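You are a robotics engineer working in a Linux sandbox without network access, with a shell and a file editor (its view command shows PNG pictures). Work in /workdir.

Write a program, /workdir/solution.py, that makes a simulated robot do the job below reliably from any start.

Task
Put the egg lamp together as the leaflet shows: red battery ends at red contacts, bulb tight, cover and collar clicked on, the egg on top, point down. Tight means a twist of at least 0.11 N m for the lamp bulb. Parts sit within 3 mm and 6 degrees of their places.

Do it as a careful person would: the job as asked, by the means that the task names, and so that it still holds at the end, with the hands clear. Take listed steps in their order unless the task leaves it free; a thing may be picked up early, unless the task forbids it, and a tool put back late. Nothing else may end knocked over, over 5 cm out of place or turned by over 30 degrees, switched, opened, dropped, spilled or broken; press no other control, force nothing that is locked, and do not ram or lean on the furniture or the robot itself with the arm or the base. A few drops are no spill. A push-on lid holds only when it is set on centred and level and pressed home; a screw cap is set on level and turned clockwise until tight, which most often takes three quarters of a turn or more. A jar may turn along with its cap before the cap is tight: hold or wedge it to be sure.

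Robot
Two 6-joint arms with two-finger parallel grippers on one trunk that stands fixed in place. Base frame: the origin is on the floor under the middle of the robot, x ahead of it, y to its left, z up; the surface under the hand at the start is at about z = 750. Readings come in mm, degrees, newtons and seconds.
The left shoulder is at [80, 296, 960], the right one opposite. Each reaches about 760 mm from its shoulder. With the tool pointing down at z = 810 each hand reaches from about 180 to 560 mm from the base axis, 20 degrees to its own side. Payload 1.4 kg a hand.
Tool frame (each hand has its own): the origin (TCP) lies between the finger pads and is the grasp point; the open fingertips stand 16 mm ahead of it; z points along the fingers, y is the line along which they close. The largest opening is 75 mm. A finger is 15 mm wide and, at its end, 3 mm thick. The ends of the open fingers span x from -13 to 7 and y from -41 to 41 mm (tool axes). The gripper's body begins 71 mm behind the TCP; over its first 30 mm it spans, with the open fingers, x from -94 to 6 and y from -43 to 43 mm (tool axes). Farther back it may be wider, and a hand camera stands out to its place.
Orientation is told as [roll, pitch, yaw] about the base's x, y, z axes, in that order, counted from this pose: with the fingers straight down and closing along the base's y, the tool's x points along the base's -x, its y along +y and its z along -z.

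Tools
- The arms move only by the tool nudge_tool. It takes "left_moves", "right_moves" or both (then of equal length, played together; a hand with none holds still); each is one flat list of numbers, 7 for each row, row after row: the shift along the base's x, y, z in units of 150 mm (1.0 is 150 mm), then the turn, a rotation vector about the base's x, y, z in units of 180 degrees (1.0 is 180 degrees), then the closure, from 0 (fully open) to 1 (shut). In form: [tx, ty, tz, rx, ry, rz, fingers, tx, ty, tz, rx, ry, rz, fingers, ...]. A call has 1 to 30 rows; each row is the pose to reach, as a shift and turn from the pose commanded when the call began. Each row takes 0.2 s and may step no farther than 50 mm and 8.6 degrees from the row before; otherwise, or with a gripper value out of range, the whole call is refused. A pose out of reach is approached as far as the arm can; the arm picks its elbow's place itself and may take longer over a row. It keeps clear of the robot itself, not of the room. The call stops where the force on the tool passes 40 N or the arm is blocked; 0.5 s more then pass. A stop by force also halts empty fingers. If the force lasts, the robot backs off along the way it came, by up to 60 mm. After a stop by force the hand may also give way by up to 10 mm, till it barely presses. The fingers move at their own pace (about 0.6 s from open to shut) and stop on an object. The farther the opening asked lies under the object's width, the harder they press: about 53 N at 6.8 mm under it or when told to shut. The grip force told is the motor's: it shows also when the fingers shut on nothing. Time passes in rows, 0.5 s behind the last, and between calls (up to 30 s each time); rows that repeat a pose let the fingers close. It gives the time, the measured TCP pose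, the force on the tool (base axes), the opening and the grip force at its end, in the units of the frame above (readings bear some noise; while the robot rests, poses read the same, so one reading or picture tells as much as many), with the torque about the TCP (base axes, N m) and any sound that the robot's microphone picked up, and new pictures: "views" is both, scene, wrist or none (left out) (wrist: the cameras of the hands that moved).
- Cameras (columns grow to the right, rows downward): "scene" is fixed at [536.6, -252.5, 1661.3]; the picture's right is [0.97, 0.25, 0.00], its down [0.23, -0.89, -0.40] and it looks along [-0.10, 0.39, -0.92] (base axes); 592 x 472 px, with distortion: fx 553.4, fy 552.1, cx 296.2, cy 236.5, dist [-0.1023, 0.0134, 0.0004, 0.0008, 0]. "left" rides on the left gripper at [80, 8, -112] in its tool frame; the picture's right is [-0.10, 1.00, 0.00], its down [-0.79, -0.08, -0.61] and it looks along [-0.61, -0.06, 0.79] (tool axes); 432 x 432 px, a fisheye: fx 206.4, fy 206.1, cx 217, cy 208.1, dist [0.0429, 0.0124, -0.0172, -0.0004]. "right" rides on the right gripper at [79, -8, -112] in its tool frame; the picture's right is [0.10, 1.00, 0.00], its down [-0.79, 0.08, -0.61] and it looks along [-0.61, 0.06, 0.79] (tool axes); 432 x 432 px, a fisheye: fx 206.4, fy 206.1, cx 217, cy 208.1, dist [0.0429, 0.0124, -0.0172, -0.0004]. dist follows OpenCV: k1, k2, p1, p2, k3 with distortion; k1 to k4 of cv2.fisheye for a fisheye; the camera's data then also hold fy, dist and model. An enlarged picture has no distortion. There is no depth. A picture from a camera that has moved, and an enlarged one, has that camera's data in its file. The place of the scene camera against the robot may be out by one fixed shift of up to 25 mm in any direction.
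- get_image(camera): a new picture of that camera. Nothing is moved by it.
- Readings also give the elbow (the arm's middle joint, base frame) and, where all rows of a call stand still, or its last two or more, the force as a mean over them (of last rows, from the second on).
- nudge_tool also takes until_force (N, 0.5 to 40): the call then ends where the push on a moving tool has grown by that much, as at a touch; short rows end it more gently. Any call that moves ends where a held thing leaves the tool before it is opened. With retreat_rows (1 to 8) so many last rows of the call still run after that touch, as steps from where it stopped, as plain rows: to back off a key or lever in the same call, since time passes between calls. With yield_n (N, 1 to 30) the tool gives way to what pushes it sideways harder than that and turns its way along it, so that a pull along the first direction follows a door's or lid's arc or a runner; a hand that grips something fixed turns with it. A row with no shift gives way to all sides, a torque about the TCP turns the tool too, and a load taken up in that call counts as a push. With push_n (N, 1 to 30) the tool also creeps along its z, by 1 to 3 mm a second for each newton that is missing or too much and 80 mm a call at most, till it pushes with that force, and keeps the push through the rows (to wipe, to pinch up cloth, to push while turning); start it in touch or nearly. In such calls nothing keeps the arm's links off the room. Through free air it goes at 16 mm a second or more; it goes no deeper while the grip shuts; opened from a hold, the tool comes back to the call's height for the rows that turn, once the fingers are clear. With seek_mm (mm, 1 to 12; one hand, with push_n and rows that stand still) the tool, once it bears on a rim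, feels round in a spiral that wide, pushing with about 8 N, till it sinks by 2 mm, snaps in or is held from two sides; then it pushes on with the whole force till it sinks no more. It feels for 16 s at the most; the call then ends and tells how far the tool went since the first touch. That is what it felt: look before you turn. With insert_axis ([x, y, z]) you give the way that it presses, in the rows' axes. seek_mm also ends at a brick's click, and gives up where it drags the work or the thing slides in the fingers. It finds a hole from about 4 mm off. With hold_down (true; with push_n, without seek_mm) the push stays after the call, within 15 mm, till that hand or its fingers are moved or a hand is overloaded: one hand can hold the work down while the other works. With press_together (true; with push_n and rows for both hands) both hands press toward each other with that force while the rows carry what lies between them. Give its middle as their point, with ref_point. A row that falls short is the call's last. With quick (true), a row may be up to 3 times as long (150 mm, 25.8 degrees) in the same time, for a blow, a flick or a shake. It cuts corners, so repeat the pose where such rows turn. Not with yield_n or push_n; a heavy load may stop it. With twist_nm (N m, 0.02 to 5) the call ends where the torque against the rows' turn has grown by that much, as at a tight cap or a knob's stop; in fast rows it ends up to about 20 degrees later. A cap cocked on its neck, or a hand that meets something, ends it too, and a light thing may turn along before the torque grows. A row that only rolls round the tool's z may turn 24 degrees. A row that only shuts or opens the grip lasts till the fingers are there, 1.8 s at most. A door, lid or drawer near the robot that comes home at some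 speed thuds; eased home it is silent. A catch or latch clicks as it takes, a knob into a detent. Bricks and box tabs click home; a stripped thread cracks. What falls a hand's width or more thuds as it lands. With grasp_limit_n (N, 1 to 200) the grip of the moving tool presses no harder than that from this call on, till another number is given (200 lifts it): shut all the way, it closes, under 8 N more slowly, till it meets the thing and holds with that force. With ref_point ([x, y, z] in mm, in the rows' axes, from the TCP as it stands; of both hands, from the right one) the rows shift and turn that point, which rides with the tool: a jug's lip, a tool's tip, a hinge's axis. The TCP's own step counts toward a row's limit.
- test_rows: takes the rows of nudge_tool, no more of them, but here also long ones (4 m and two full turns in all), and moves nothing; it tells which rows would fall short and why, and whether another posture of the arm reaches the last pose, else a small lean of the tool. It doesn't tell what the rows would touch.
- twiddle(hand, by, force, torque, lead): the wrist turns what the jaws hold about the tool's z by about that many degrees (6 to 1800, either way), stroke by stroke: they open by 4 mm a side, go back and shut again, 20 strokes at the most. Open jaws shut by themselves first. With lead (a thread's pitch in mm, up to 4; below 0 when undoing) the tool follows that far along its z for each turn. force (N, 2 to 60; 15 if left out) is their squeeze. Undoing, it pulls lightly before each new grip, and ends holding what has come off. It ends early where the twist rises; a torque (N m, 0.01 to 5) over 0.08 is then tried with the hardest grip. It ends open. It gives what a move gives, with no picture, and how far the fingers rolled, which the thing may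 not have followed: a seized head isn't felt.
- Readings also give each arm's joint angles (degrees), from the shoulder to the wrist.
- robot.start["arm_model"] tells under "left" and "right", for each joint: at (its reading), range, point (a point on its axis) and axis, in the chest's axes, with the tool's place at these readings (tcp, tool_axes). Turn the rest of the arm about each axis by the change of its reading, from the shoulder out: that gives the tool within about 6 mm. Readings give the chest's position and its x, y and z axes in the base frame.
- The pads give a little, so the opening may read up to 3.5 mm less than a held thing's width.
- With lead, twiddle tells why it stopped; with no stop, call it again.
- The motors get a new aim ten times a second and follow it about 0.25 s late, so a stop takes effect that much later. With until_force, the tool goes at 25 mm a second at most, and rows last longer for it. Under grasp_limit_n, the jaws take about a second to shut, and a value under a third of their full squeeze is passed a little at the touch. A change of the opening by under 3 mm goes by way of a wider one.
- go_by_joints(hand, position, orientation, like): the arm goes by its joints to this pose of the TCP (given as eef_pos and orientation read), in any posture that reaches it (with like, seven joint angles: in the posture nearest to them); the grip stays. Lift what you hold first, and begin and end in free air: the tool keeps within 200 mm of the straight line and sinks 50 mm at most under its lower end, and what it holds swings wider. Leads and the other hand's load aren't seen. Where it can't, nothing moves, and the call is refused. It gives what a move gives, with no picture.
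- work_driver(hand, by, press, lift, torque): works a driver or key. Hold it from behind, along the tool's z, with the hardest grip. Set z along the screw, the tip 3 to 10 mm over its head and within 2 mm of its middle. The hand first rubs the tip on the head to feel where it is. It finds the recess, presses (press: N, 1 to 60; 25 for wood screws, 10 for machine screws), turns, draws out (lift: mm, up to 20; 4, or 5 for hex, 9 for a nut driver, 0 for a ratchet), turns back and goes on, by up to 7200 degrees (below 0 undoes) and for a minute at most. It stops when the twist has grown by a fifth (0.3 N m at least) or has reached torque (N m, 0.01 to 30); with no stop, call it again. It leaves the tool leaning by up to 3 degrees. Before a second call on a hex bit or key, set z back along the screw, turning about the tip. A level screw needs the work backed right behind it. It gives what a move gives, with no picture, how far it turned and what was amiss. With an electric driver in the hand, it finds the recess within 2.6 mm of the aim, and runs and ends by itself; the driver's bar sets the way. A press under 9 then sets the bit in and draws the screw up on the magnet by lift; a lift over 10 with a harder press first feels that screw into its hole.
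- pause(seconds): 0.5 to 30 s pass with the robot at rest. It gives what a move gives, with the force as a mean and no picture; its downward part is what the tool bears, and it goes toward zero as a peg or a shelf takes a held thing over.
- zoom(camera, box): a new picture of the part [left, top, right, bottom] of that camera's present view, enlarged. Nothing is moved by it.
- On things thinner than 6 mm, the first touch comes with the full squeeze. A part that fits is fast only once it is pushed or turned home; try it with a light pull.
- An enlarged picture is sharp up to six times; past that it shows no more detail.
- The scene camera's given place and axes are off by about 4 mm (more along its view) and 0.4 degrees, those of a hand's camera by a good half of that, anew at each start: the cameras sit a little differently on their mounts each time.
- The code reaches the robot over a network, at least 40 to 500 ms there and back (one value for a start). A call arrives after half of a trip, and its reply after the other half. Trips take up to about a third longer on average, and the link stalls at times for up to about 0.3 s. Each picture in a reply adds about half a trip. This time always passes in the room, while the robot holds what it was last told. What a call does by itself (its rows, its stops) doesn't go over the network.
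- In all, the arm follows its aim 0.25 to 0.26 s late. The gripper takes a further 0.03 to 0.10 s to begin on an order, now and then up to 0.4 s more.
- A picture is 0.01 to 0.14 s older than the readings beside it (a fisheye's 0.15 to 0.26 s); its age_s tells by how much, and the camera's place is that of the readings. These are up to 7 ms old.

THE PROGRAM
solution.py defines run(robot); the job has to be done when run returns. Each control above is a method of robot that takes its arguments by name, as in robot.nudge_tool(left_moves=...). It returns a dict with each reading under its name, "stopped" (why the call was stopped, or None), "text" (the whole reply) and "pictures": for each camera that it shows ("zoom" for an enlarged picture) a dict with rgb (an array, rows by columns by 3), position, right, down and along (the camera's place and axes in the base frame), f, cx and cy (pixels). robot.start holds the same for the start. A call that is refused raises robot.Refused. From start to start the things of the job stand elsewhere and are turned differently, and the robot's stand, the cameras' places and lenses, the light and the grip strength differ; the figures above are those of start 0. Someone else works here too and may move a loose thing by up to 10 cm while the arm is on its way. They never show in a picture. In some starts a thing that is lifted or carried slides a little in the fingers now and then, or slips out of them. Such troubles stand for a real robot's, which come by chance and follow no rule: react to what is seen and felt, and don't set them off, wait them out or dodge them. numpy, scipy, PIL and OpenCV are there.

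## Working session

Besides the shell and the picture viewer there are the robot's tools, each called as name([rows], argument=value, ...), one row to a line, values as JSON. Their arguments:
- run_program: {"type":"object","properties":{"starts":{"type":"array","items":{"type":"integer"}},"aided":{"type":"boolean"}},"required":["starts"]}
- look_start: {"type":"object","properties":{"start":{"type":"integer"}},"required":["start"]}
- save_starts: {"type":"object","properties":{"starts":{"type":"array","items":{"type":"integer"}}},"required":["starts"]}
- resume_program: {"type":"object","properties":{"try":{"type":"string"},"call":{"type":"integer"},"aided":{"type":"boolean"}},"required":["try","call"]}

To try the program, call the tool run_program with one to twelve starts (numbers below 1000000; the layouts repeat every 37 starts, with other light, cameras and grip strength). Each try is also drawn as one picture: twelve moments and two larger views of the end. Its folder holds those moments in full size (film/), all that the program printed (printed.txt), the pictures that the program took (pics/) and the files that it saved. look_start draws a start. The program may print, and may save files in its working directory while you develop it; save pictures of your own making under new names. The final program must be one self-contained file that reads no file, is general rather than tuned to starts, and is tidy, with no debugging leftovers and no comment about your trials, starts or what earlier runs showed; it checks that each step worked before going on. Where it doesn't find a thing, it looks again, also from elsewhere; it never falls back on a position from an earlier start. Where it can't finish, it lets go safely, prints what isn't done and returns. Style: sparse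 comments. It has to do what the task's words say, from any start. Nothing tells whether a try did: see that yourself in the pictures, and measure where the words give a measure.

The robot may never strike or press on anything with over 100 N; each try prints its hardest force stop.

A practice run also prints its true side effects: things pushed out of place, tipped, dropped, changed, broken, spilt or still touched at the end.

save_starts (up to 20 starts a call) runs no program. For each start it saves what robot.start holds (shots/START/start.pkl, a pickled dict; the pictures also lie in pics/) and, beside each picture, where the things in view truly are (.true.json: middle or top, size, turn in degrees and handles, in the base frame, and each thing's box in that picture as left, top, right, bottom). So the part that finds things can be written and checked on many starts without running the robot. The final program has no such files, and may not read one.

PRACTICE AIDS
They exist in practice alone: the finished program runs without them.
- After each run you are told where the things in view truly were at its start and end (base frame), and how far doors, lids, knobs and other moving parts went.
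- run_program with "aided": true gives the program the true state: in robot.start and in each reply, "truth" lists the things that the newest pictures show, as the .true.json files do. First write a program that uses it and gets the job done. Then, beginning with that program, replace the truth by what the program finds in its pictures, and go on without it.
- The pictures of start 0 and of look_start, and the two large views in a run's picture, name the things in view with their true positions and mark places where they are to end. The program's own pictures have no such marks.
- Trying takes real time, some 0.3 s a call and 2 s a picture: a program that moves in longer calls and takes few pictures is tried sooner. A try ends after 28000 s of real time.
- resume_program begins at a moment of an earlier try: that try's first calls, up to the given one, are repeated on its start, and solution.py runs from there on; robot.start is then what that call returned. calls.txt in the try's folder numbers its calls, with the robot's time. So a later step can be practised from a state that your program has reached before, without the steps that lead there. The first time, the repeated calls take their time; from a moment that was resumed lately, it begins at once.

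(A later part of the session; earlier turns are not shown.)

```bash
cd /workdir && cat src/a_kin.py src/b_cam.py src/c_shape.py src/d_parts.py
```

```text
import math
from collections import namedtuple
from functools import lru_cache
from itertools import product

import cv2
import numpy as np
from scipy import linalg, ndimage
from scipy.spatial import ConvexHull
from scipy.spatial.transform import Rotation

UP = np.array([0.0, 0.0, 1.0])
FINGERS_DOWN = np.diag([-1.0, 1.0, -1.0])


# ---------------------------------------------------------------- frames

def rot(vector):
    """Rotation matrix of a rotation vector in degrees."""
    return cv2.Rodrigues(np.radians(np.asarray(vector, float)))[0]


def rotvec(R):
    return Rotation.from_matrix(R).as_rotvec(degrees=True)


def rx(a):
    c, s = math.cos(math.radians(a)), math.sin(math.radians(a))
    return np.array([[1, 0, 0], [0, c, -s], [0, s, c]])


def ry(a):
    c, s = math.cos(math.radians(a)), math.sin(math.radians(a))
    return np.array([[c, 0, s], [0, 1, 0], [-s, 0, c]])


def rz(a):
    c, s = math.cos(math.radians(a)), math.sin(math.radians(a))
    return np.array([[c, -s, 0], [s, c, 0], [0, 0, 1]])


def pose(p=(0, 0, 0), R=None):
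    T = np.eye(4)
    T[:3, 3] = p
    if R is not None:
        T[:3, :3] = R
    return T


def inv(T):
    return pose(-T[:3, :3].T @ T[:3, 3], T[:3, :3].T)


def apply(T, points):
    return np.asarray(points, float) @ T[:3, :3].T + T[:3, 3]


def shifted(T, by):
    return pose(T[:3, 3] + by, T[:3, :3])


def unit(v):
    v = np.asarray(v, float)
    return v / (np.linalg.norm(v, axis=-1, keepdims=True) + 1e-12)


def norm(v):
    return float(np.linalg.norm(v))


def wrap(a, period=360.0):
    return (a + period / 2) % period - period / 2


def yaw_of(T):
    return math.degrees(math.atan2(T[1, 0], T[0, 0]))


def angle(a, b):
    return math.degrees(math.atan2(norm(np.cross(a, b)), float(np.dot(a, b))))


def swing(a, b):
    """The least rotation that takes direction a to direction b."""
    return rot(unit(np.cross(a, b)) * angle(a, b))


def between(A, B, t):
    turn = rotvec(B[:3, :3] @ A[:3, :3].T)
    return pose(A[:3, 3] + t * (B[:3, 3] - A[:3, 3]), rot(turn * t) @ A[:3, :3])


# ---------------------------------------------------------------- arm kinematics

SIDE = {"left": -1.0, "right": 1.0}
JOINT_MIN = np.array([-148.0, -88, 38, -88, 2, -118])  # a nearly straight elbow does not hold its pose
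JOINT_MAX = np.array([173.0, 118, 175, 88, 178, 118])
UPPER_ARM = 264.0
FOREARM = np.array([245.0, 0, 60])
WRIST_DROP = 74.0
HAND = np.array([-44.0, 0, -166.3])


def shoulder(hand):
    return np.array([60.0, -300.0 * SIDE[hand], 960.0])


def chain(hand, q):
    """Points and axes of the six joints, and the tool's pose."""
    s = SIDE[hand]
    p0 = shoulder(hand)
    R0 = rz(s * q[0])
    p1 = p0 + 20 * R0[:, 0]
    p2 = p1 + UPPER_ARM * (R0 @ ry(q[1]))[:, 2]
    p3 = p2 + R0 @ ry(q[1] + q[2] - 90) @ FOREARM
    R3 = R0 @ ry(q[1] + q[2] + q[3] - 180)
    p4 = p3 - WRIST_DROP * R3[:, 2]
    R5 = R3 @ rx(-s * (q[4] - 90)) @ rz(-s * q[5])
    axes = [s * UP, R0[:, 1], R0[:, 1], R0[:, 1], -s * R3[:, 0], -s * R5[:, 2]]
    return np.array([p0, p1, p2, p3, p4, p4]), np.array(axes), pose(p4 + R5 @ HAND, R5 @ FINGERS_DOWN)


def forward(hand, q):
    return chain(hand, q)[2]


def inverse(hand, T):
    """Elbow-up joint angles for a tool pose; beyond the arm's length the elbow is straight."""
    s = SIDE[hand]
    R5 = T[:3, :3] @ FINGERS_DOWN
    w = T[:3, 3] - R5 @ HAND - shoulder(hand)
    a0 = math.degrees(math.atan2(w[1], w[0]))
    M = rz(-a0) @ R5
    pitch = math.atan2(M[0, 2], M[2, 2])
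    a4 = math.degrees(math.asin(max(-1.0, min(1.0, -M[1, 2]))))
    a5 = math.degrees(math.atan2(M[1, 0], M[1, 1]))
    r = math.hypot(w[0], w[1]) - 20 + WRIST_DROP * math.sin(pitch)
    z = w[2] + WRIST_DROP * math.cos(pitch)
    fore = norm(FOREARM)
    c = max(-1.0, min(1.0, (r * r + z * z - UPPER_ARM ** 2 - fore ** 2) / (2 * UPPER_ARM * fore)))
    bend = math.acos(c)
    q1 = math.degrees(math.atan2(r, z) - math.atan2(fore * math.sin(bend), UPPER_ARM + fore * c))
    q2 = math.degrees(bend + math.atan2(FOREARM[2], FOREARM[0]))
    return np.array([s * a0, q1, q2, math.degrees(pitch) + 180 - q1 - q2, 90 - s * a4, -s * a5])


# ---------------------------------------------------------------- cameras

class View:
    """A picture with its lens model and the camera's pose T."""

    def __init__(self, picture):
        self.rgb = np.asarray(picture["rgb"], np.uint8)
        axes = np.array([picture["right"], picture["down"], picture["along"]], float).T
        u, _, vt = np.linalg.svd(axes)
        self.T = self.given = pose(picture["position"], u @ vt)
        self.f = np.array([picture["f"], picture.get("fy") or picture["f"]], float)
        self.c = np.array([picture["cx"], picture["cy"]], float)
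        self.dist = None if picture.get("dist") is None else [float(k) for k in picture["dist"]]
        self.fisheye = picture.get("model") == "fisheye"
        self.size = np.array(self.rgb.shape[1::-1])
        self.screens, self.maps = [], {}

    def distort(self, a, b):
        if self.dist is None:
            return a, b
        k1, k2, p1, p2, k3 = self.dist
        r2 = a * a + b * b
        g = 1 + r2 * (k1 + r2 * (k2 + r2 * k3))
        return a * g + 2 * p1 * a * b + p2 * (r2 + 2 * a * a), b * g + p1 * (r2 + 2 * b * b) + 2 * p2 * a * b

    def stretch(self, theta):
        k, t = self.dist, theta * theta
        return 1 + t * (k[0] + t * (k[1] + t * (k[2] + t * k[3])))

    def project(self, points):
        back = inv(self.T).astype(points.dtype)
        x, y, z = back[:3, :3] @ points.reshape(-1, 3).T + back[:3, 3:]
        if self.fisheye:
            r = np.sqrt(x * x + y * y) + 1e-6
            theta = np.minimum(np.arctan2(r, z), 1.45)
            gain = theta * self.stretch(theta) / r
            x, y = x * gain, y * gain
        else:
            z = np.maximum(z, 1.0)
            x, y = self.distort(np.clip(x / z, -3, 3), np.clip(y / z, -3, 3))
        (fx, fy), (cx, cy) = self.f.tolist(), self.c.tolist()
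        return np.stack([x * fx + cx, y * fy + cy], -1).reshape(points.shape[:-1] + (2,))

    def rays(self, pixels):
        seen = (np.asarray(pixels, float) - self.c) / self.f
        if self.fisheye:
            r = np.linalg.norm(seen, axis=-1, keepdims=True) + 1e-9
            theta = np.minimum(r, 1.4)
            for _ in range(6):
                theta = np.minimum(r / self.stretch(theta), 1.4)
            d = np.concatenate([seen / r * np.sin(theta), np.cos(theta)], -1)
        else:
            x = seen
            for _ in range(6):
                x = x + seen - np.stack(self.distort(x[..., 0], x[..., 1]), -1)
            d = unit(np.concatenate([x, np.ones_like(x[..., :1])], -1))
        return d @ self.T[:3, :3].T

    def scale(self, point):
        """Pixels per mm at a point."""
        return self.f[0] / norm(point - self.T[:3, 3])

    def inside(self, pixels, margin=2):
        ok = ((pixels >= margin) & (pixels <= self.size - 1 - margin)).all(-1)
        if self.fisheye:
            ok &= np.linalg.norm((pixels - self.c) / self.f, axis=-1) < 1.08
        return ok


# ---------------------------------------------------------------- solids and their outlines

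def circle(r, z, step):
    a = np.linspace(0, 2 * np.pi, max(8, int(2 * np.pi * r / step)), endpoint=False)
    c, s = np.cos(a), np.sin(a)
    return np.c_[r * c, r * s, z + 0 * a], np.c_[-s, c, 0 * a]


def segment(a, b, step):
    a, b = np.asarray(a, float), np.asarray(b, float)
    n = max(1, int(norm(b - a) / step))
    return a + (b - a) * ((np.arange(n) + 0.5) / n)[:, None], np.tile(unit(b - a), (n, 1))


def around(corners, pitch):
    sides = zip(corners, np.roll(corners, -1, 0))
    return np.concatenate([np.linspace(a, b, 1 + int(norm(b - a) / pitch), endpoint=False) for a, b in sides])


class Block:
    """A box whose edges are rounded by `bevel`."""

    def __init__(self, low, high, bevel=0.0, drawn=True):
        self.middle = (np.array(low) + np.array(high)) / 2.0
        self.half = abs(np.array(high) - np.array(low)) / 2.0
        self.bevel, self.drawn = bevel, drawn

    def skin(self):
        ticks = [np.linspace(-1, 1, 2 + int(h / 7)) for h in self.half]
        P = np.stack(np.meshgrid(*ticks), -1).reshape(-1, 3)
        return self.middle + self.half * P[abs(P).max(1) == 1]

    def distance(self, P):
        d = abs(P - self.middle) - self.half
        return np.linalg.norm(np.maximum(d, 0), axis=-1) + np.minimum(d.max(-1), 0)

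    def hides(self, P, eye, margin):
        d = eye - P + 1e-9
        half = self.half + margin - (self.bevel if margin < 0 else 0)
        a, b = (self.middle - half - P) / d, (self.middle + half - P) / d
        near, far = np.minimum(a, b).max(-1), np.maximum(a, b).min(-1)
        return (near < far) & (far > 0) & (near < 1)

    def edges(self, eye, step):
        if not self.drawn:
            return
        e = eye - self.middle
        for k in range(3):
            i, j = (k + 1) % 3, (k + 2) % 3
            for si, sj in ((1, 1), (1, -1), (-1, 1), (-1, -1)):
                faces = int(si * e[i] > self.half[i]) + int(sj * e[j] > self.half[j])
                if faces == 0 or (faces == 2 and self.bevel > 1.2):
                    continue
                out, along = np.zeros(3), np.zeros(3)
                out[i], out[j], along[k] = si, sj, self.half[k] - self.bevel
                core = out * (self.half - self.bevel)
                n = unit(np.cross(along, e - core)) if faces == 1 else unit(out)
                p = self.middle + core + self.bevel * n * np.sign(n @ out)
                if along[k] > 2.5:
                    yield segment(p - along, p + along, step)


class Hull:
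    """A convex solid between two polygons, whose edges are not drawn."""

    def __init__(self, one_end, other_end, pitch):
        planes = np.unique(ConvexHull(one_end + other_end).equations.round(4), axis=0)
        self.ends, self.pitch = np.array([one_end, other_end], float), pitch
        self.normals, self.offsets = planes[:, :3], planes[:, 3]

    def skin(self):
        slices = np.linspace(*self.ends, 2 + int(norm(self.ends[1, 0] - self.ends[0, 0]) / self.pitch))
        return np.concatenate([around(corners, self.pitch) for corners in slices])

    def distance(self, P):
        return (P @ self.normals.T + self.offsets).max(-1)

    def hides(self, P, eye, margin):
        rate = (eye - P) @ self.normals.T + 1e-9
        t = (margin - P @ self.normals.T - self.offsets) / rate
        return np.where(rate < 0, t, 0).max(-1) < np.where(rate > 0, t, 1).min(-1)

    def edges(self, eye, step):
        return ()


class Turned:
    """A solid of revolution about z, from a closed (r, z) outline, with circles drawn at `rings`."""

    CELL = 0.25

    def __init__(self, outline, rings=(), at=(0, 0, 0), drawn=True):
        self.outline = np.array(outline, float)
        self.rings, self.at, self.drawn = rings, np.array(at, float), drawn
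        self.low = np.array([0.0, self.outline[:, 1].min() - 6])
        self.high = self.outline.max(0) + 6
        filled = np.zeros(((self.high - self.low) / self.CELL + 2).astype(int)[::-1], np.uint8)
        cv2.fillPoly(filled, [np.round((self.outline - self.low) / self.CELL).astype(np.int32)], 1)
        outside, inside = ndimage.distance_transform_edt(1 - filled), ndimage.distance_transform_edt(filled)
        self.field = (outside - np.maximum(inside - 1, 0)) * self.CELL
        self.span = math.hypot(2 * self.high[0] - 12, self.high[1] - self.low[1] - 12)

    def skin(self):
        profile = around(self.outline, 10)
        return np.concatenate([circle(r, z, 8)[0] for r, z in profile[::1 + len(profile) // 40]]) + self.at

    def distance(self, P):
        P = P - self.at
        rz_ = np.stack([np.hypot(P[..., 0], P[..., 1]), P[..., 2]], -1)
        near = np.clip(rz_, self.low, self.high)
        i = np.round((near - self.low) / self.CELL).astype(int)
        return self.field[i[..., 1], i[..., 0]] + np.linalg.norm(rz_ - near, axis=-1)

    def hides(self, P, eye, margin):
        d = unit(eye - P)
        centre = self.at + UP * (self.low[1] + self.high[1]) / 2
        t = ((centre - P) * d).sum(-1)
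        close = np.linalg.norm(P + d * np.maximum(t, 0)[:, None] - centre, axis=-1) < self.span / 2 + 3
        steps = np.maximum(t[close, None] + np.arange(-self.span / 2, self.span / 2, 1.5), 1.0)
        hidden = np.zeros(len(P), bool)
        hidden[close] = (self.distance(P[close, None] + d[close, None] * steps[..., None]) < margin).any(1)
        return hidden

    def silhouette(self, eye, step):
        """Outline of the convex hull: the points where planes through the eye touch it."""
        e = eye - self.at
        look = unit(UP * self.outline[:, 1].mean() - e)
        a = unit(np.cross(look, [0.01, 0.02, 1.0]))
        b = np.cross(look, a)
        turn = np.linspace(0, 2 * np.pi, 120, endpoint=False)
        ring = np.c_[np.cos(turn), np.sin(turn), 0 * turn]
        P = (self.outline[:, 0, None, None] * ring + self.outline[:, 1, None, None] * UP).reshape(-1, 3)
        flat = np.c_[(P - e) @ a, (P - e) @ b] / ((P - e) @ look)[:, None] * norm(e)
        hull = cv2.convexHull(flat.astype(np.float32), returnPoints=False)[:, 0]
        hull = np.r_[hull, hull[0]]
        way = np.r_[0, np.cumsum(np.linalg.norm(np.diff(flat[hull], axis=0), axis=1))]
        at = np.linspace(0, way[-1], max(8, int(way[-1] / step)), endpoint=False)

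        def along(values, s):
            return np.stack([np.interp(s % way[-1], way, v) for v in values[hull].T], -1)

        tangent = along(flat, at + 0.7) - along(flat, at - 0.7)
        return along(P, at) + self.at, unit(tangent @ np.array([a, b]))

    def edges(self, eye, step):
        if not self.drawn:
            return
        rim = self.silhouette(eye, step)
        yield rim
        for r, z in self.rings:
            P, tangent = circle(r, z, step)
            P = P + self.at
            apart = np.linalg.norm(unit(P - eye)[:, None] - unit(rim[0] - eye), axis=-1).min(1)
            own = apart * norm(eye - self.at) > 0.55 * step
            yield P[own], tangent[own]


class Shape:
    """Solids and printed lines that move as one; `paints` are colours with points that show them."""

    def __init__(self, solids, lines=(), step=2.0, paints=()):
        self.solids, self.lines, self.step, self.paints = solids, lines, step, paints
        self.skin = np.concatenate([s.skin() for s in solids] or lines)
        self.bounds = Block(self.skin.min(0), self.skin.max(0))

    def distance(self, P):
        return np.min([s.distance(P) for s in self.solids], axis=0)

    def hides(self, P, eye, margin=-0.3):
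        hidden = np.zeros(len(P), bool)
        for s in self.solids:
            hidden[~hidden] = s.hides(P[~hidden], eye, margin)
        return hidden

    def edges(self, eye, coarser=1.0):
        """Points and tangents of the edges that show from `eye`, in the shape's frame."""
        step = self.step * coarser
        runs = [run for s in self.solids for run in s.edges(eye, step)]
        runs += [segment(a, b, step / 2) for a, b in self.lines]
        P, tangent = np.concatenate([r[0] for r in runs]), np.concatenate([r[1] for r in runs])
        shown = ~self.hides(P, eye)
        return P[shown], tangent[shown]


class Assembly:
    """Shapes, each with its pose, that are seen as one."""

    def __init__(self, members):
        self.members, self.paints = members, members[0][0].paints

    def edges(self, eye, coarser=1.0):
        runs = []
        for shape, T in self.members:
            P, tangent = shape.edges(apply(inv(T), eye), coarser)
            run = np.c_[apply(T, P), tangent @ T[:3, :3].T]
            for other, place in self.members:
                if place is not T:
                    run = run[~other.hides(apply(inv(place), run[:, :3]), apply(inv(place), eye))]
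            runs.append(run)
        return np.hsplit(np.concatenate(runs), 2)


# ---------------------------------------------------------------- the things' shapes, in mm

TABLE = 750.0
BOARD_TOP = 8.0
EGG_RING = np.array([80.0, -100, 0])
EGG_LYING = 76
PLATE = 28.0
SOCKET = np.array([42.0, 0, 0])
BOSS_TOP = 47.0
BAY_X, BAY_Y = -42.0, 22.0


def ring(r, z):
    return circle(r, z, r)[0]


def base_shape():
    solids = [Block((-85, -57.5, 3), (85, 57.5, PLATE), 3.0),
              Turned([(7.5, PLATE), (23.5, PLATE), (23.5, 44), (21.5, BOSS_TOP), (9.4, BOSS_TOP), (7.5, 44)],
                     [(21.5, BOSS_TOP), (9.4, BOSS_TOP)], SOCKET)]
    lines = []
    for bay in (1, -1):
        y = bay * BAY_Y
        minus, plus = np.array([BAY_X + bay * 8.2, y + 4.2, PLATE]), np.array([BAY_X - bay * 7.9, y, PLATE])
        for end in (1, -1):
            solids.append(Block((BAY_X + end * 27, y - 7, PLATE), (BAY_X + end * 28.7, y + 7, 49.2), drawn=end != bay))
            x = BAY_X + end * 17
            solids.append(Block((x - 1.4, y - 13.7, PLATE), (x + 1.4, y + 13.7, PLATE + 1.8)))
            lines.append([minus + (-5, end * 2.65, 0), minus + (5, end * 2.65, 0)])
            lines.append([minus + (end * 5.3, -2, 0), minus + (end * 5.3, 2, 0)])
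            for side in (1, -1):
                solids.append(Block((x - 1.4, y + side * 13.7, PLATE), (x + 1.4, y + side * 16.4, 44)))
                lines.append([plus + (side * 2, 1.07 + end * 1.4, 0), plus + (side * 5.5, 1.07 + end * 1.4, 0)])
                lines.append([plus + (end * 1.4, side * 2, 0), plus + (end * 1.4, side * 5.5, 0)])
    return Shape(solids, lines, 3.0, [("teal", [(x, y, PLATE) for x in (-76, 0, 76) for y in (-49, 49)])])


def board_shape():
    solids = [Block((-125, -155, 0), (125, 155, BOARD_TOP), 0.6), Block((-125, 147.4, BOARD_TOP), (125, 155, 30), 0.6),
              Turned([(7, 8), (10.5, 8), (10.5, 20), (7, 20)], [(10.5, 20), (7, 20)], (5, -110, 0)),
              Turned([(14, 8), (20.5, 8), (20.5, 21), (17.5, 21), (14, 17)], [(20.5, 21), (17.5, 21)], EGG_RING)]
    for x in (-97, -63):
        for y in (-133.2, -102.8, -73.2, -42.8):
            solids.append(Block((x - 1.6, y - 1.2, BOARD_TOP), (x + 1.6, y + 1.2, 24), drawn=False))
    return Shape(solids, step=4.0, paints=[("wood", [(x, y, BOARD_TOP) for x in (-110, -37, 37, 110) for y in (-140, -70, 0, 70, 135)])])


def scale_shape():
    lines = [[(s * 85, -90, 16), (s * 85, 90, 16)] for s in (1, -1)] + [[(-65, s * 110, 16), (65, s * 110, 16)] for s in (1, -1)]
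    return Shape([Block((-85, -110, 0), (85, 110, 16), drawn=False)], lines, 8.0, [("plain", ring(70, 18))])


def egg_shape():
    t = np.linspace(0, np.pi, 33)
    return Shape([Turned(np.c_[22.7 * np.sin(t) * (1 + 0.105 * np.cos(t)), 31 * np.cos(t)])], paints=[("plain", ring(15, 3))])


def turns(step, period=360, lean=0, height=0.0):
    """A way to rest, as (rotation, height of the middle) for every heading."""
    return [(rz(a) @ ry(lean), height) for a in np.arange(0, period, step)]


def upright(height, lean=0):
    return turns(360, 360, lean, height)


Kind = namedtuple("Kind", "shape rests step lean", defaults=(5.0, 5.0))
KINDS = {
    "board": Kind(board_shape(), [turns(5)], 10.0, 0.02),
    "base": Kind(base_shape(), [turns(8)], 6.0, 0.02),
    "scale": Kind(scale_shape(), [turns(7.5, 180)], 8.0, 0.02),
    "battery": Kind(Shape([Turned([(0, -25), (12.3, -25), (13, -24.1), (13, 22.8), (0, 22.8)], [(12.3, -25), (13, 8), (13, 22.8)]),
                           Turned([(0, 22.8), (3, 22.8), (3, 25), (0, 25)], drawn=False)],
                          paints=[("red", ring(8, 17)), ("plain", ring(6, -9))]),
                    [turns(20, lean=90, height=15), upright(25) + upright(25, 180)], 4.0, 1.0),
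    "cover": Kind(Shape([Block((-33.4, -43.5, -26), (33.4, 43.5, 7.3), 1.0), Block((-6, -21.5, 6), (6, 21.5, 26), 2.0)],
                        paints=[("plain", ring(28, 7))]),
                  [turns(15, 180, height=26)]),
    "collar": Kind(Shape([Turned([(28, -11), (28, 11), (18.1, 11), (12.5, 5), (12.5, 1), (24.3, 1), (24.3, -11)],
                                 [(28, 11), (18.1, 11), (12.5, 5)])], paints=[("red", ring(23, 10))]),
                   [upright(11)]),
    "lens": Kind(Shape([Turned([(23.5, -11), (23.5, 11), (18.2, 11), (18.2, 0.5), (0, 0.5), (0, -11)],
                               [(23.5, 11), (18.2, 11), (18.2, 0.5)])], paints=[("brass", ring(21, 10))]),
                 [upright(11)], 4.0),
    "chimney": Kind(Shape([Turned([(27, -39), (27, 39), (25.5, 39), (24.3, 35), (24.3, 28), (19, 28), (19, 25), (24.5, 25), (24.5, -39)],
                                  [(27, 39), (19, 28)])]),
                    [upright(39), turns(15, lean=90, height=27)]),
    "egg": Kind(egg_shape(), [upright(31), turns(30, lean=EGG_LYING, height=22)]),
    "bulb": Kind(Shape([Turned([(0, -26.5), (5.6, -26.5), (6.5, -25), (6.5, -8.5), (0, -8.5)]),
                        Turned([(0, -8.5), (7.6, -8.5), (15, 1.5), (15, 16.5), (11, 23.5), (0, 26.5)])],
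                       step=1.5, paints=[("plain", ring(8, 13))]),
                 [upright(26.5), turns(20, lean=80, height=14)], 4.0, 1.5),
}

FINGER = [(16, -7, 3.0), (-10.8, -28, 7.8), (-47, -66, 22.9), (-71, -90, 23.5)]


@lru_cache(None)
def hand_shape(width, whole=False):
    """The gripper in the tool's frame; the whole hand also has its motor and camera, with room to spare."""
    solids = [Block((-94, -50, -120), (8, 50, -66))]
    for s in (1, -1):
        slices = [[(x, s * (width / 2 + y), z) for x, y in ((6, 0), (6, thick), (back / 2, 0.8 * thick), (back, 0.4 * thick), (back, 0))]
                  for z, back, thick in FINGER]
        solids += map(Hull, slices, slices[1:], (3, 9, 14))
    if whole:
        solids += [Block((-98, -54, -200), (10, 54, -62)), Block((10, -20, -145), (57, 20, -105)), Block((57, -34, -152), (116, 34, -93))]
    return Shape(solids)


def finger_edges(width):
    w, lines = width / 2, []
    for s in (1, -1):
        lines += [[(6, s * (w + 3.1), 15), (6, s * (w + 7.8), -10.8)], [(6, s * (w + 7.8), -10.8), (6, s * (w + 22.9), -47)],
                  [(5, s * w, 16), (-7, s * w, 16)], [(-7, s * w, 16), (-18, s * w, 0)]]
        lines += [[(6, s * (w + 0.2), 16), (6, s * (w + 2.3), 16)]] * 3
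    return Shape([], lines)
```

```bash
cd /workdir && cat src/e_fit.py src/f_world.py
```

```text
# ---------------------------------------------------------------- fitting shapes to pictures

def sample(image, pixels):
    p = np.asarray(pixels, np.float32)
    flat = p.reshape(-1, 2)
    pad = -len(flat) % 256
    grid = np.r_[flat, np.zeros((pad, 2), np.float32)].reshape(-1, 256, 2)
    out = cv2.remap(image, grid, None, cv2.INTER_LINEAR, borderMode=cv2.BORDER_REPLICATE)
    return out.reshape(len(flat) + pad, -1)[:len(flat)].reshape(p.shape[:-1] + image.shape[2:])


def kept(make):
    """Compute a map of a view only once."""
    def get(view, *args):
        if (make, args) not in view.maps:
            view.maps[make, args] = make(view, *args).astype(np.float32)
        return view.maps[make, args]
    return get


def opponents(rgb):
    r, g, b = rgb[..., 0], rgb[..., 1], rgb[..., 2]
    return np.stack([(r + g + b) / 3, 1.6 * (r - g), 1.6 * (g - b)], -1)


def ramp(x, low, high):
    return np.clip((x - low) / (high - low), 0, 1)


@kept
def smooth(view):
    return cv2.GaussianBlur(view.rgb.astype(np.float32), (0, 0), 0.7) + 10.0


@kept
def tones(view):
    """Log brightness, redness and yellowness; shadows barely change the last two."""
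    return opponents(np.log(smooth(view)))


@kept
def open_part(view):
    """Where the picture shows the room and not the camera's own hand."""
    pixels = np.stack(np.meshgrid(*(np.arange(1.5, n, 4) for n in view.size)), -1)
    far = view.T[:3, 3] + 1500 * view.rays(pixels.reshape(-1, 2))
    mask = showing(view, far, view.screens).reshape(pixels.shape[:2]).astype(np.uint8)
    return cv2.resize(cv2.erode(mask, None), tuple(view.size), interpolation=cv2.INTER_NEAREST)


@kept
def colour(view, name):
    a, b = tones(view)[..., 1] - 0.07, tones(view)[..., 2] - 0.18
    share = {"teal": lambda: ramp(-a, 0.12, 0.3),
             "red": lambda: ramp(a - b, 0.45, 0.8),
             "brass": lambda: ramp(b - a, 0.2, 0.4),
             "wood": lambda: ramp(np.minimum(a, b), 0.1, 0.2),
             "plain": lambda: 1 - ramp(np.hypot(a, b), 0.2, 0.4)}[name]()
    return np.dstack([share * open_part(view), open_part(view)])


@kept
def grain(view, blur):
    """Edge direction as a doubled angle, of length 0 to 1 by the edge's strength."""
    gx, gy = (cv2.Sobel(tones(view), cv2.CV_32F, i, 1 - i, scale=0.125) for i in (1, 0))
    xx, xy, yy = (gx * gx).sum(-1), (gx * gy).sum(-1), (gy * gy).sum(-1)
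    field = np.dstack([xx - yy, 2 * xy]) * (open_part(view) / (xx + yy + 0.03 ** 2))[..., None]
    return np.dstack([cv2.GaussianBlur(field, (0, 0), blur), open_part(view)])


def showing(view, P, screens):
    """Which points lie in the picture and behind none of the screens (shape, pose)."""
    ok = view.inside(view.project(P), 3) & ((P - view.T[:3, 3]) @ view.T[:3, 2] > 10)
    for shape, T in screens:
        local, eye = apply(inv(T), P), apply(inv(T), view.T[:3, 3])
        near = ok & shape.bounds.hides(local, eye, 1.0)
        if near.any():
            ok[near] = ~shape.hides(local[near], eye, 1.0)
    return ok


def outline(view, shape, T, screens=()):
    P, tangent = shape.edges(apply(inv(T), view.T[:3, 3]))
    ok = showing(view, apply(T, P), list(screens) + view.screens)
    return P[ok], tangent[ok]


def normals(view, T, P, tangent):
    u = view.project(apply(T, P))
    t = unit(view.project(apply(T, P + 0.2 * tangent)) - u)
    return u, np.stack([-t[..., 1], t[..., 0]], -1)


def edge_offsets(view, u, n, sigma):
    """For each point: how far along its normal the nearest clear edge lies, and how surely."""
    reach = math.ceil(2.5 * sigma + 2)
    d = np.arange(-reach, reach + 0.01, 0.5)
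    t = np.c_[n[:, 1], -n[:, 0]]
    lines = u[:, None, None] + n[:, None, None] * d[:, None] + t[:, None, None] * np.array([-1.5, 0, 1.5])[:, None, None]
    values = sample(smooth(view), lines)
    values = opponents(values / values.mean((1, 2), keepdims=True))
    across = (np.gradient(values.mean(1), 0.5, axis=1) ** 2).sum(-1)
    along = (((values[:, 2] - values[:, 0]) / 3) ** 2).sum(-1)
    g = ndimage.gaussian_filter1d(np.sqrt(np.maximum(across - 2 * along, 0)), 1.0, axis=1)
    before, here, after = g[:, :-2], g[:, 1:-1], g[:, 2:]
    peak = (here >= before) & (here > after)
    at = d[1:-1] + 0.25 * (after - before) / np.maximum(2 * here - before - after, 1e-9) * peak
    clear = here ** 2 / (here ** 2 + 0.02 ** 2) * peak * np.exp(-0.5 * (at / sigma) ** 2)
    best = np.argmax(clear * np.sqrt(here), axis=1)[:, None]
    return np.take_along_axis(at, best, 1)[:, 0], np.take_along_axis(clear, best, 1)[:, 0]


def spread(shift, turn, axes=np.eye(3)):
    """Covariance of a pose known within so many mm and degrees along the given axes."""
    sd = np.r_[np.broadcast_to(shift, 3), np.broadcast_to(turn, 3)].astype(float)
    A = np.kron(np.eye(2), axes)
    return A @ np.diag(sd ** 2) @ A.T


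def difference(T, T0):
    return np.r_[T[:3, 3] - T0[:3, 3], rotvec(T[:3, :3] @ T0[:3, :3].T)]


def stepped(T, x):
    return pose(T[:3, 3] + x[:3], rot(x[3:]) @ T[:3, :3])


Fit = namedtuple("Fit", "score T information")


def refine(views, shape, T, doubt, slack, screens=(), expected=None):
    """Draw the shape's outline onto the pictures' edges, from about `slack` mm away."""
    expected = T if expected is None else expected
    prior = np.linalg.inv(doubt)
    widest = min(14.0, max(2.0, slack * np.mean([v.scale(T[:3, 3]) for v in views])))
    for sigma in np.geomspace(widest, 1.0, 2 + int(2 * math.log(widest))):
        shown = [(v,) + outline(v, shape, T, screens) for v in views]
        for _ in range(3):
            H, pull, sure = np.zeros((6, 6)), np.zeros(6), []
            for view, P, tangent in (s for s in shown if len(s[1]) > 5):
                u, n = normals(view, T, P, tangent)
                offset, weight = edge_offsets(view, u, n, sigma)
                W = apply(T, P)
                J = ((view.project(W[:, None] + 0.1 * np.eye(3)) - u[:, None]) * n[:, None]).sum(-1) * 10
                J = np.c_[J, np.cross(W - T[:3, 3], J) * math.pi / 180]
                H += J.T @ (J * weight[:, None]) / 4
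                pull += J.T @ (weight * offset) / 4
                sure.extend(weight)
            T = stepped(T, np.linalg.solve(H + prior, pull - prior @ difference(T, expected)))
    return Fit(float(np.sum(sure)) / max(len(sure), 30), T, H)


def paint_match(views, shape, R, places):
    """How well the shape's colours show, turned by R at each of the places."""
    match = np.ones(len(places))
    for name, points in shape.paints:
        P = np.float32(np.asarray(points) @ R.T)[:, None] + np.float32(places)
        total = sum(sample(colour(v, name), v.project(P)).mean(0) for v in views)
        match = np.minimum(match, total[:, 0] / np.maximum(total[:, 1], 0.3))
    return match


def edge_match(views, shape, R, places, step):
    """How well the shape's outline meets edges, turned by R at each of the places."""
    total, seen = np.zeros((2, len(places)))
    tiles = np.floor((places[:, :2] - places[:, :2].min(0)) / 110) @ [1, 100]
    for view in views:
        if not view.inside(view.project(places[::7]), -40).any():
            continue
        field = grain(view, max(1, round(0.6 * step * view.scale(places.mean(0)))))
        for tile in np.unique(tiles):
            these = tiles == tile
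            T = pose(places[these].mean(0), R)
            P, tangent = shape.edges(apply(inv(T), view.T[:3, 3]), 3.0)
            n = normals(view, T, P, tangent)[1]
            values = sample(field, view.project(np.float32(P @ R.T)[:, None] + np.float32(places[these])))
            total[these] += ((n[:, 0] ** 2 - n[:, 1] ** 2) @ values[..., 0] + 2 * n[:, 0] * n[:, 1] @ values[..., 1]) / len(P)
            seen[these] += values[..., 2].mean(0)
    return total / (seen + 0.25 * len(views))


def likely_poses(views, shape, turns, places, step, count):
    """The best few poses among the places (x, y and the ground's z) and turns (rotation, height)."""
    paint = np.array([paint_match(views, shape, R, places + UP * height) for R, height in turns])
    scores = np.full(paint.shape, -1.0)
    for i, (R, height) in enumerate(turns):
        these = paint[i] >= max(0.6 * paint.max(), 0.1)
        if these.any():
            scores[i, these] = paint[i, these] * edge_match(views, shape, R, places[these] + UP * height, step)
    poses = []
    while len(poses) < count and scores.max() > 0:
        i, j = np.unravel_index(scores.argmax(), scores.shape)
        poses.append(pose(places[j] + UP * turns[i][1], turns[i][0]))
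        alike = np.array([np.trace(R.T @ turns[i][0]) > 2.6 for R, _ in turns])
        scores[np.ix_(alike, np.linalg.norm(places - places[j], axis=1) < 2.5 * step)] = -1
    return poses


def best_fit(views, shape, guesses, doubt, slack, screens=(), expected=None, enough=0.75):
    best = Fit(0.0, None, None)
    for T in guesses:
        fit = refine(views, shape, T, doubt, slack, screens, expected)
        best = fit if fit.score > best.score else best
        if best.score > enough:
            break
    return best


def lattice(middle, reach, step):
    g = np.arange(-math.ceil(reach / step), math.ceil(reach / step) + 1) * step
    P = np.stack(np.meshgrid(g, g, [0.0]), -1).reshape(-1, 3)
    return np.asarray(middle, float) + P[np.linalg.norm(P, axis=1) <= reach + 0.5 * step]


# ---------------------------------------------------------------- what is believed about things, cameras and arms

class Trouble(Exception):
    """A step went wrong in a way that another attempt may mend."""

    lost = []


class Lost(Trouble):
    def __init__(self, thing):
        super().__init__("the %s is not to be found" % thing.name)
        self.lost = [thing]


def carry(point, pivot):
    """How a small shift and turn about `pivot` move a pose at `point`."""
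    A = np.eye(6)
    A[:3, 3:] = np.cross(np.eye(3), point - pivot).T * math.pi / 180
    return A


class Belief:
    """One Kalman filter over the things' poses and the errors of the arms and the scene camera."""

    FIT_ERROR = spread(0.25, 0.2)

    def __init__(self):
        self.slots, self.P = {}, np.zeros((0, 0))

    def blend(self, slot, share, doubt):
        """Keep a share of what is known about a slot and add new doubt."""
        self.P[slot] *= share
        self.P[:, slot] *= share
        self.P[slot, slot] += doubt

    def reset(self, member, doubt):
        if member not in self.slots:
            self.slots[member] = slice(len(self.P), len(self.P) + len(doubt))
            self.P = linalg.block_diag(self.P, doubt)
        self.blend(self.slots[member], 0.0, doubt)

    def relative(self, thing, eye):
        """How the state bears on the thing's pose as that eye sees it, and how unsure that pose is."""
        J = np.zeros((6, len(self.P)))
        J[:, self.slots[thing]] = np.eye(6)
        J[:, self.slots[eye]] = -eye.lever(thing.T[:3, 3])
        return J, J @ self.P @ J.T + self.FIT_ERROR

    def update(self, thing, eye, fit):
        J, doubt = self.relative(thing, eye)
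        K = np.linalg.solve(doubt, J @ self.P).T
        self.P -= K @ (doubt - np.linalg.inv(np.linalg.inv(doubt) + fit.information)) @ K.T
        self.P = (self.P + self.P.T) / 2
        seen = inv(eye.camera()) @ fit.T
        for _ in range(3 if norm(difference(fit.T, thing.T)) > 5 else 1):
            step = K @ difference(eye.camera() @ seen, thing.T)
            for member, slot in self.slots.items():
                member.absorb(step[slot])


class Thing:
    def __init__(self, name):
        self.name, self.kind, self.shape = name, KINDS[name], KINDS[name].shape
        self.T = None

    def absorb(self, step):
        if self.T is not None:
            self.T = stepped(self.T, step)

    def doubt(self, shift, turn):
        lean = min(self.kind.lean, turn)
        return spread((shift, shift, min(shift, 3 * self.kind.lean)), (lean, lean, turn))

    def skin(self):
        return apply(self.T, self.shape.skin)


class Eye:
    """A camera whose pictures are given the pose that it is believed to have."""

    def __init__(self, robot, name):
        self.robot, self.name = robot, name
        self.lens = View(robot.start["pictures"][name])

    def snap(self):
        return self.place(View(self.robot.get_image(camera=self.name)["pictures"][self.name]))

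    def zoom(self, points):
        self.lens.T = self.camera()
        u = np.clip(self.lens.project(points), 0, self.lens.size)
        half = int(np.clip(np.ptp(u, axis=0).max() / 2 + 12, 38, 135))
        x, y = np.clip((u.min(0) + u.max(0)) / 2, half, self.lens.size - half).astype(int).tolist()
        reply = self.robot.zoom(camera=self.name, box=[x - half, y - half, x + half, y + half])
        return self.place(View(reply["pictures"]["zoom"]))


class SceneCamera(Eye):
    def __init__(self, robot):
        super().__init__(robot, "scene")
        self.T = self.lens.T

    def camera(self):
        return self.T

    def absorb(self, step):
        self.T = stepped(self.T, step)

    def lever(self, point):
        return carry(point, self.T[:3, 3])

    def place(self, view):
        view.T = self.T
        return view


class Arm(Eye):
    """An arm driven by true tool poses; `errors` holds its joint offsets, its shift and its present play."""

    PLAY = spread(1.2, 0.25)
    UNKNOWN = linalg.block_diag(np.diag(np.array([2.0, 4, 5, 5, 3, 4, 25, 25, 25]) ** 2), PLAY)

    def __init__(self, robot, name):
        super().__init__(robot, name)
        self.errors = np.zeros(15)
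        self.load, self.grip, self.grasp, self.opening = None, None, None, 75.0
        self.heard = ""
        self.note(robot.start)
        self.command = self.reading
        self.given_mount = inv(self.reading) @ self.lens.T
        self.mount = self.given_mount
        self.last_seen_from = self.T

    def note(self, reply):
        R = Rotation.from_euler("xyz", reply[self.name + "_orientation"], degrees=True).as_matrix()
        self.reading = pose(reply[self.name + "_eef_pos"], R @ FINGERS_DOWN)
        self.width = reply[self.name + "_width"]
        self.heard += reply["text"].partition("heard:")[2].partition("\n")[0]
        return reply

    def true(self, reading):
        T = forward(self.name, inverse(self.name, reading) + self.errors[:6])
        return stepped(shifted(T, self.errors[6:9]), self.errors[9:])

    def joints_for(self, T):
        return inverse(self.name, shifted(stepped(T, -self.errors[9:]), -self.errors[6:9])) - self.errors[:6]

    def room(self, T):
        """About the degrees left to the nearest joint limit."""
        q = self.joints_for(T)
        return min(((q - JOINT_MIN) * (1, 1, 2, 1, 1, 1)).min(), (JOINT_MAX - q).min())

    @property
    def T(self):
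        return self.true(self.reading)

    @property
    def aim(self):
        return self.true(self.command)

    def camera(self):
        return self.T @ self.mount

    def absorb(self, step):
        self.errors += step

    def lever(self, point):
        points, axes, T = chain(self.name, inverse(self.name, self.reading) + self.errors[:6])
        point = point - self.errors[6:9]
        joints = np.c_[np.cross(axes, point - points) * math.pi / 180, axes].T
        return np.c_[joints, np.eye(6)[:, :3], carry(point, T[:3, 3])]

    def place(self, view):
        self.reading = view.given @ inv(self.given_mount)
        view.T = self.camera()
        view.screens = [(hand_shape(round(self.width)), self.T)]
        if self.load:
            self.load.T = self.T @ self.grasp
        return view

    def reading_for(self, q):
        return forward(self.name, np.clip(q, JOINT_MIN - (2, 2, 8, 2, 2, 2), JOINT_MAX + 2))

    def play(self, readings, rest=0, may_stop=False, **options):
        """Send poses, as the motors are to read them, then `rest` rows that stand still."""
        todo = list(readings) + readings[-1:] * rest
        while todo:
            now, todo = todo[:30], todo[30:]
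            rows = [np.r_[difference(T, self.command) / np.repeat([150, 180], 3), 1 - self.opening / 75] for T in now]
            try:
                reply = self.note(self.robot.nudge_tool(**{self.name + "_moves": np.ravel(rows).tolist()}, **options))
            except self.robot.Refused as refusal:
                raise Trouble(str(refusal))
            self.command = self.reading if reply["stopped"] else now[-1]
            if reply["stopped"] and not may_stop:
                raise Trouble(reply["stopped"])
            if reply["stopped"]:
                break
        return reply

    def slide(self, *way, step=8.0, **options):
        """Move the tool along straight lines, `step` mm to a row."""
        poses = [self.aim]
        for B in way:
            A = poses[-1]
            d = difference(B, A)
            n = 1 + int(max(norm(d[:3]) / step, norm(d[3:]) / min(0.6 * step, 7)))
            poses += [between(A, B, (i + 1) / n) for i in range(n)]
        return self.play([self.reading_for(self.joints_for(T)) for T in poses[1:]], **options)

    def swing(self, A, B, step):
        """Readings along the straight way in joint space between two tool poses, eased at both ends."""
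        a, b = self.joints_for(A), self.joints_for(B)
        probes = [forward(self.name, q) for q in np.linspace(a, b, 7)]
        d = np.array([difference(Q, P) for P, Q in zip(probes, probes[1:])]) * 6
        n = max(np.linalg.norm(d[:, :3], axis=1).max() / step, np.linalg.norm(d[:, 3:], axis=1).max() / min(0.5 * step, 7.5))
        pace = np.convolve(np.ones(1 + int(n)), np.ones(1 if n < 0.3 else 3))
        return [self.reading_for(a + t * (b - a)) for t in np.cumsum(pace) / pace.sum()]

    def realign(self):
        """After a stop the commanded pose is not known well: in free air, set it anew."""
        angles = Rotation.from_matrix(self.reading[:3, :3] @ FINGERS_DOWN).as_euler("xyz", degrees=True)
        self.command = self.reading
        try:
            self.note(self.robot.go_by_joints(hand=self.name, position=self.command[:3, 3].tolist(), orientation=angles.tolist(),
                                              like=np.insert(inverse(self.name, self.command), 2, 0).tolist()))
        except self.robot.Refused:
            pass

    def relax(self):
        """Take the strain out of the arm by aiming at where it is."""
        if norm(difference(self.command, self.reading)) > 2:
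            self.play([between(self.command, self.reading, t) for t in (0.35, 0.7, 1.0)], 1)

    def holding(self):
        return max(0.8, self.grip.width - 6) < self.width

    def open(self, width):
        self.load, self.opening = None, min(width, 75.0)
        self.play([self.command], 2)

    def close(self, force):
        self.opening = 0.0
        self.play([self.command], 3, grasp_limit_n=force)
```

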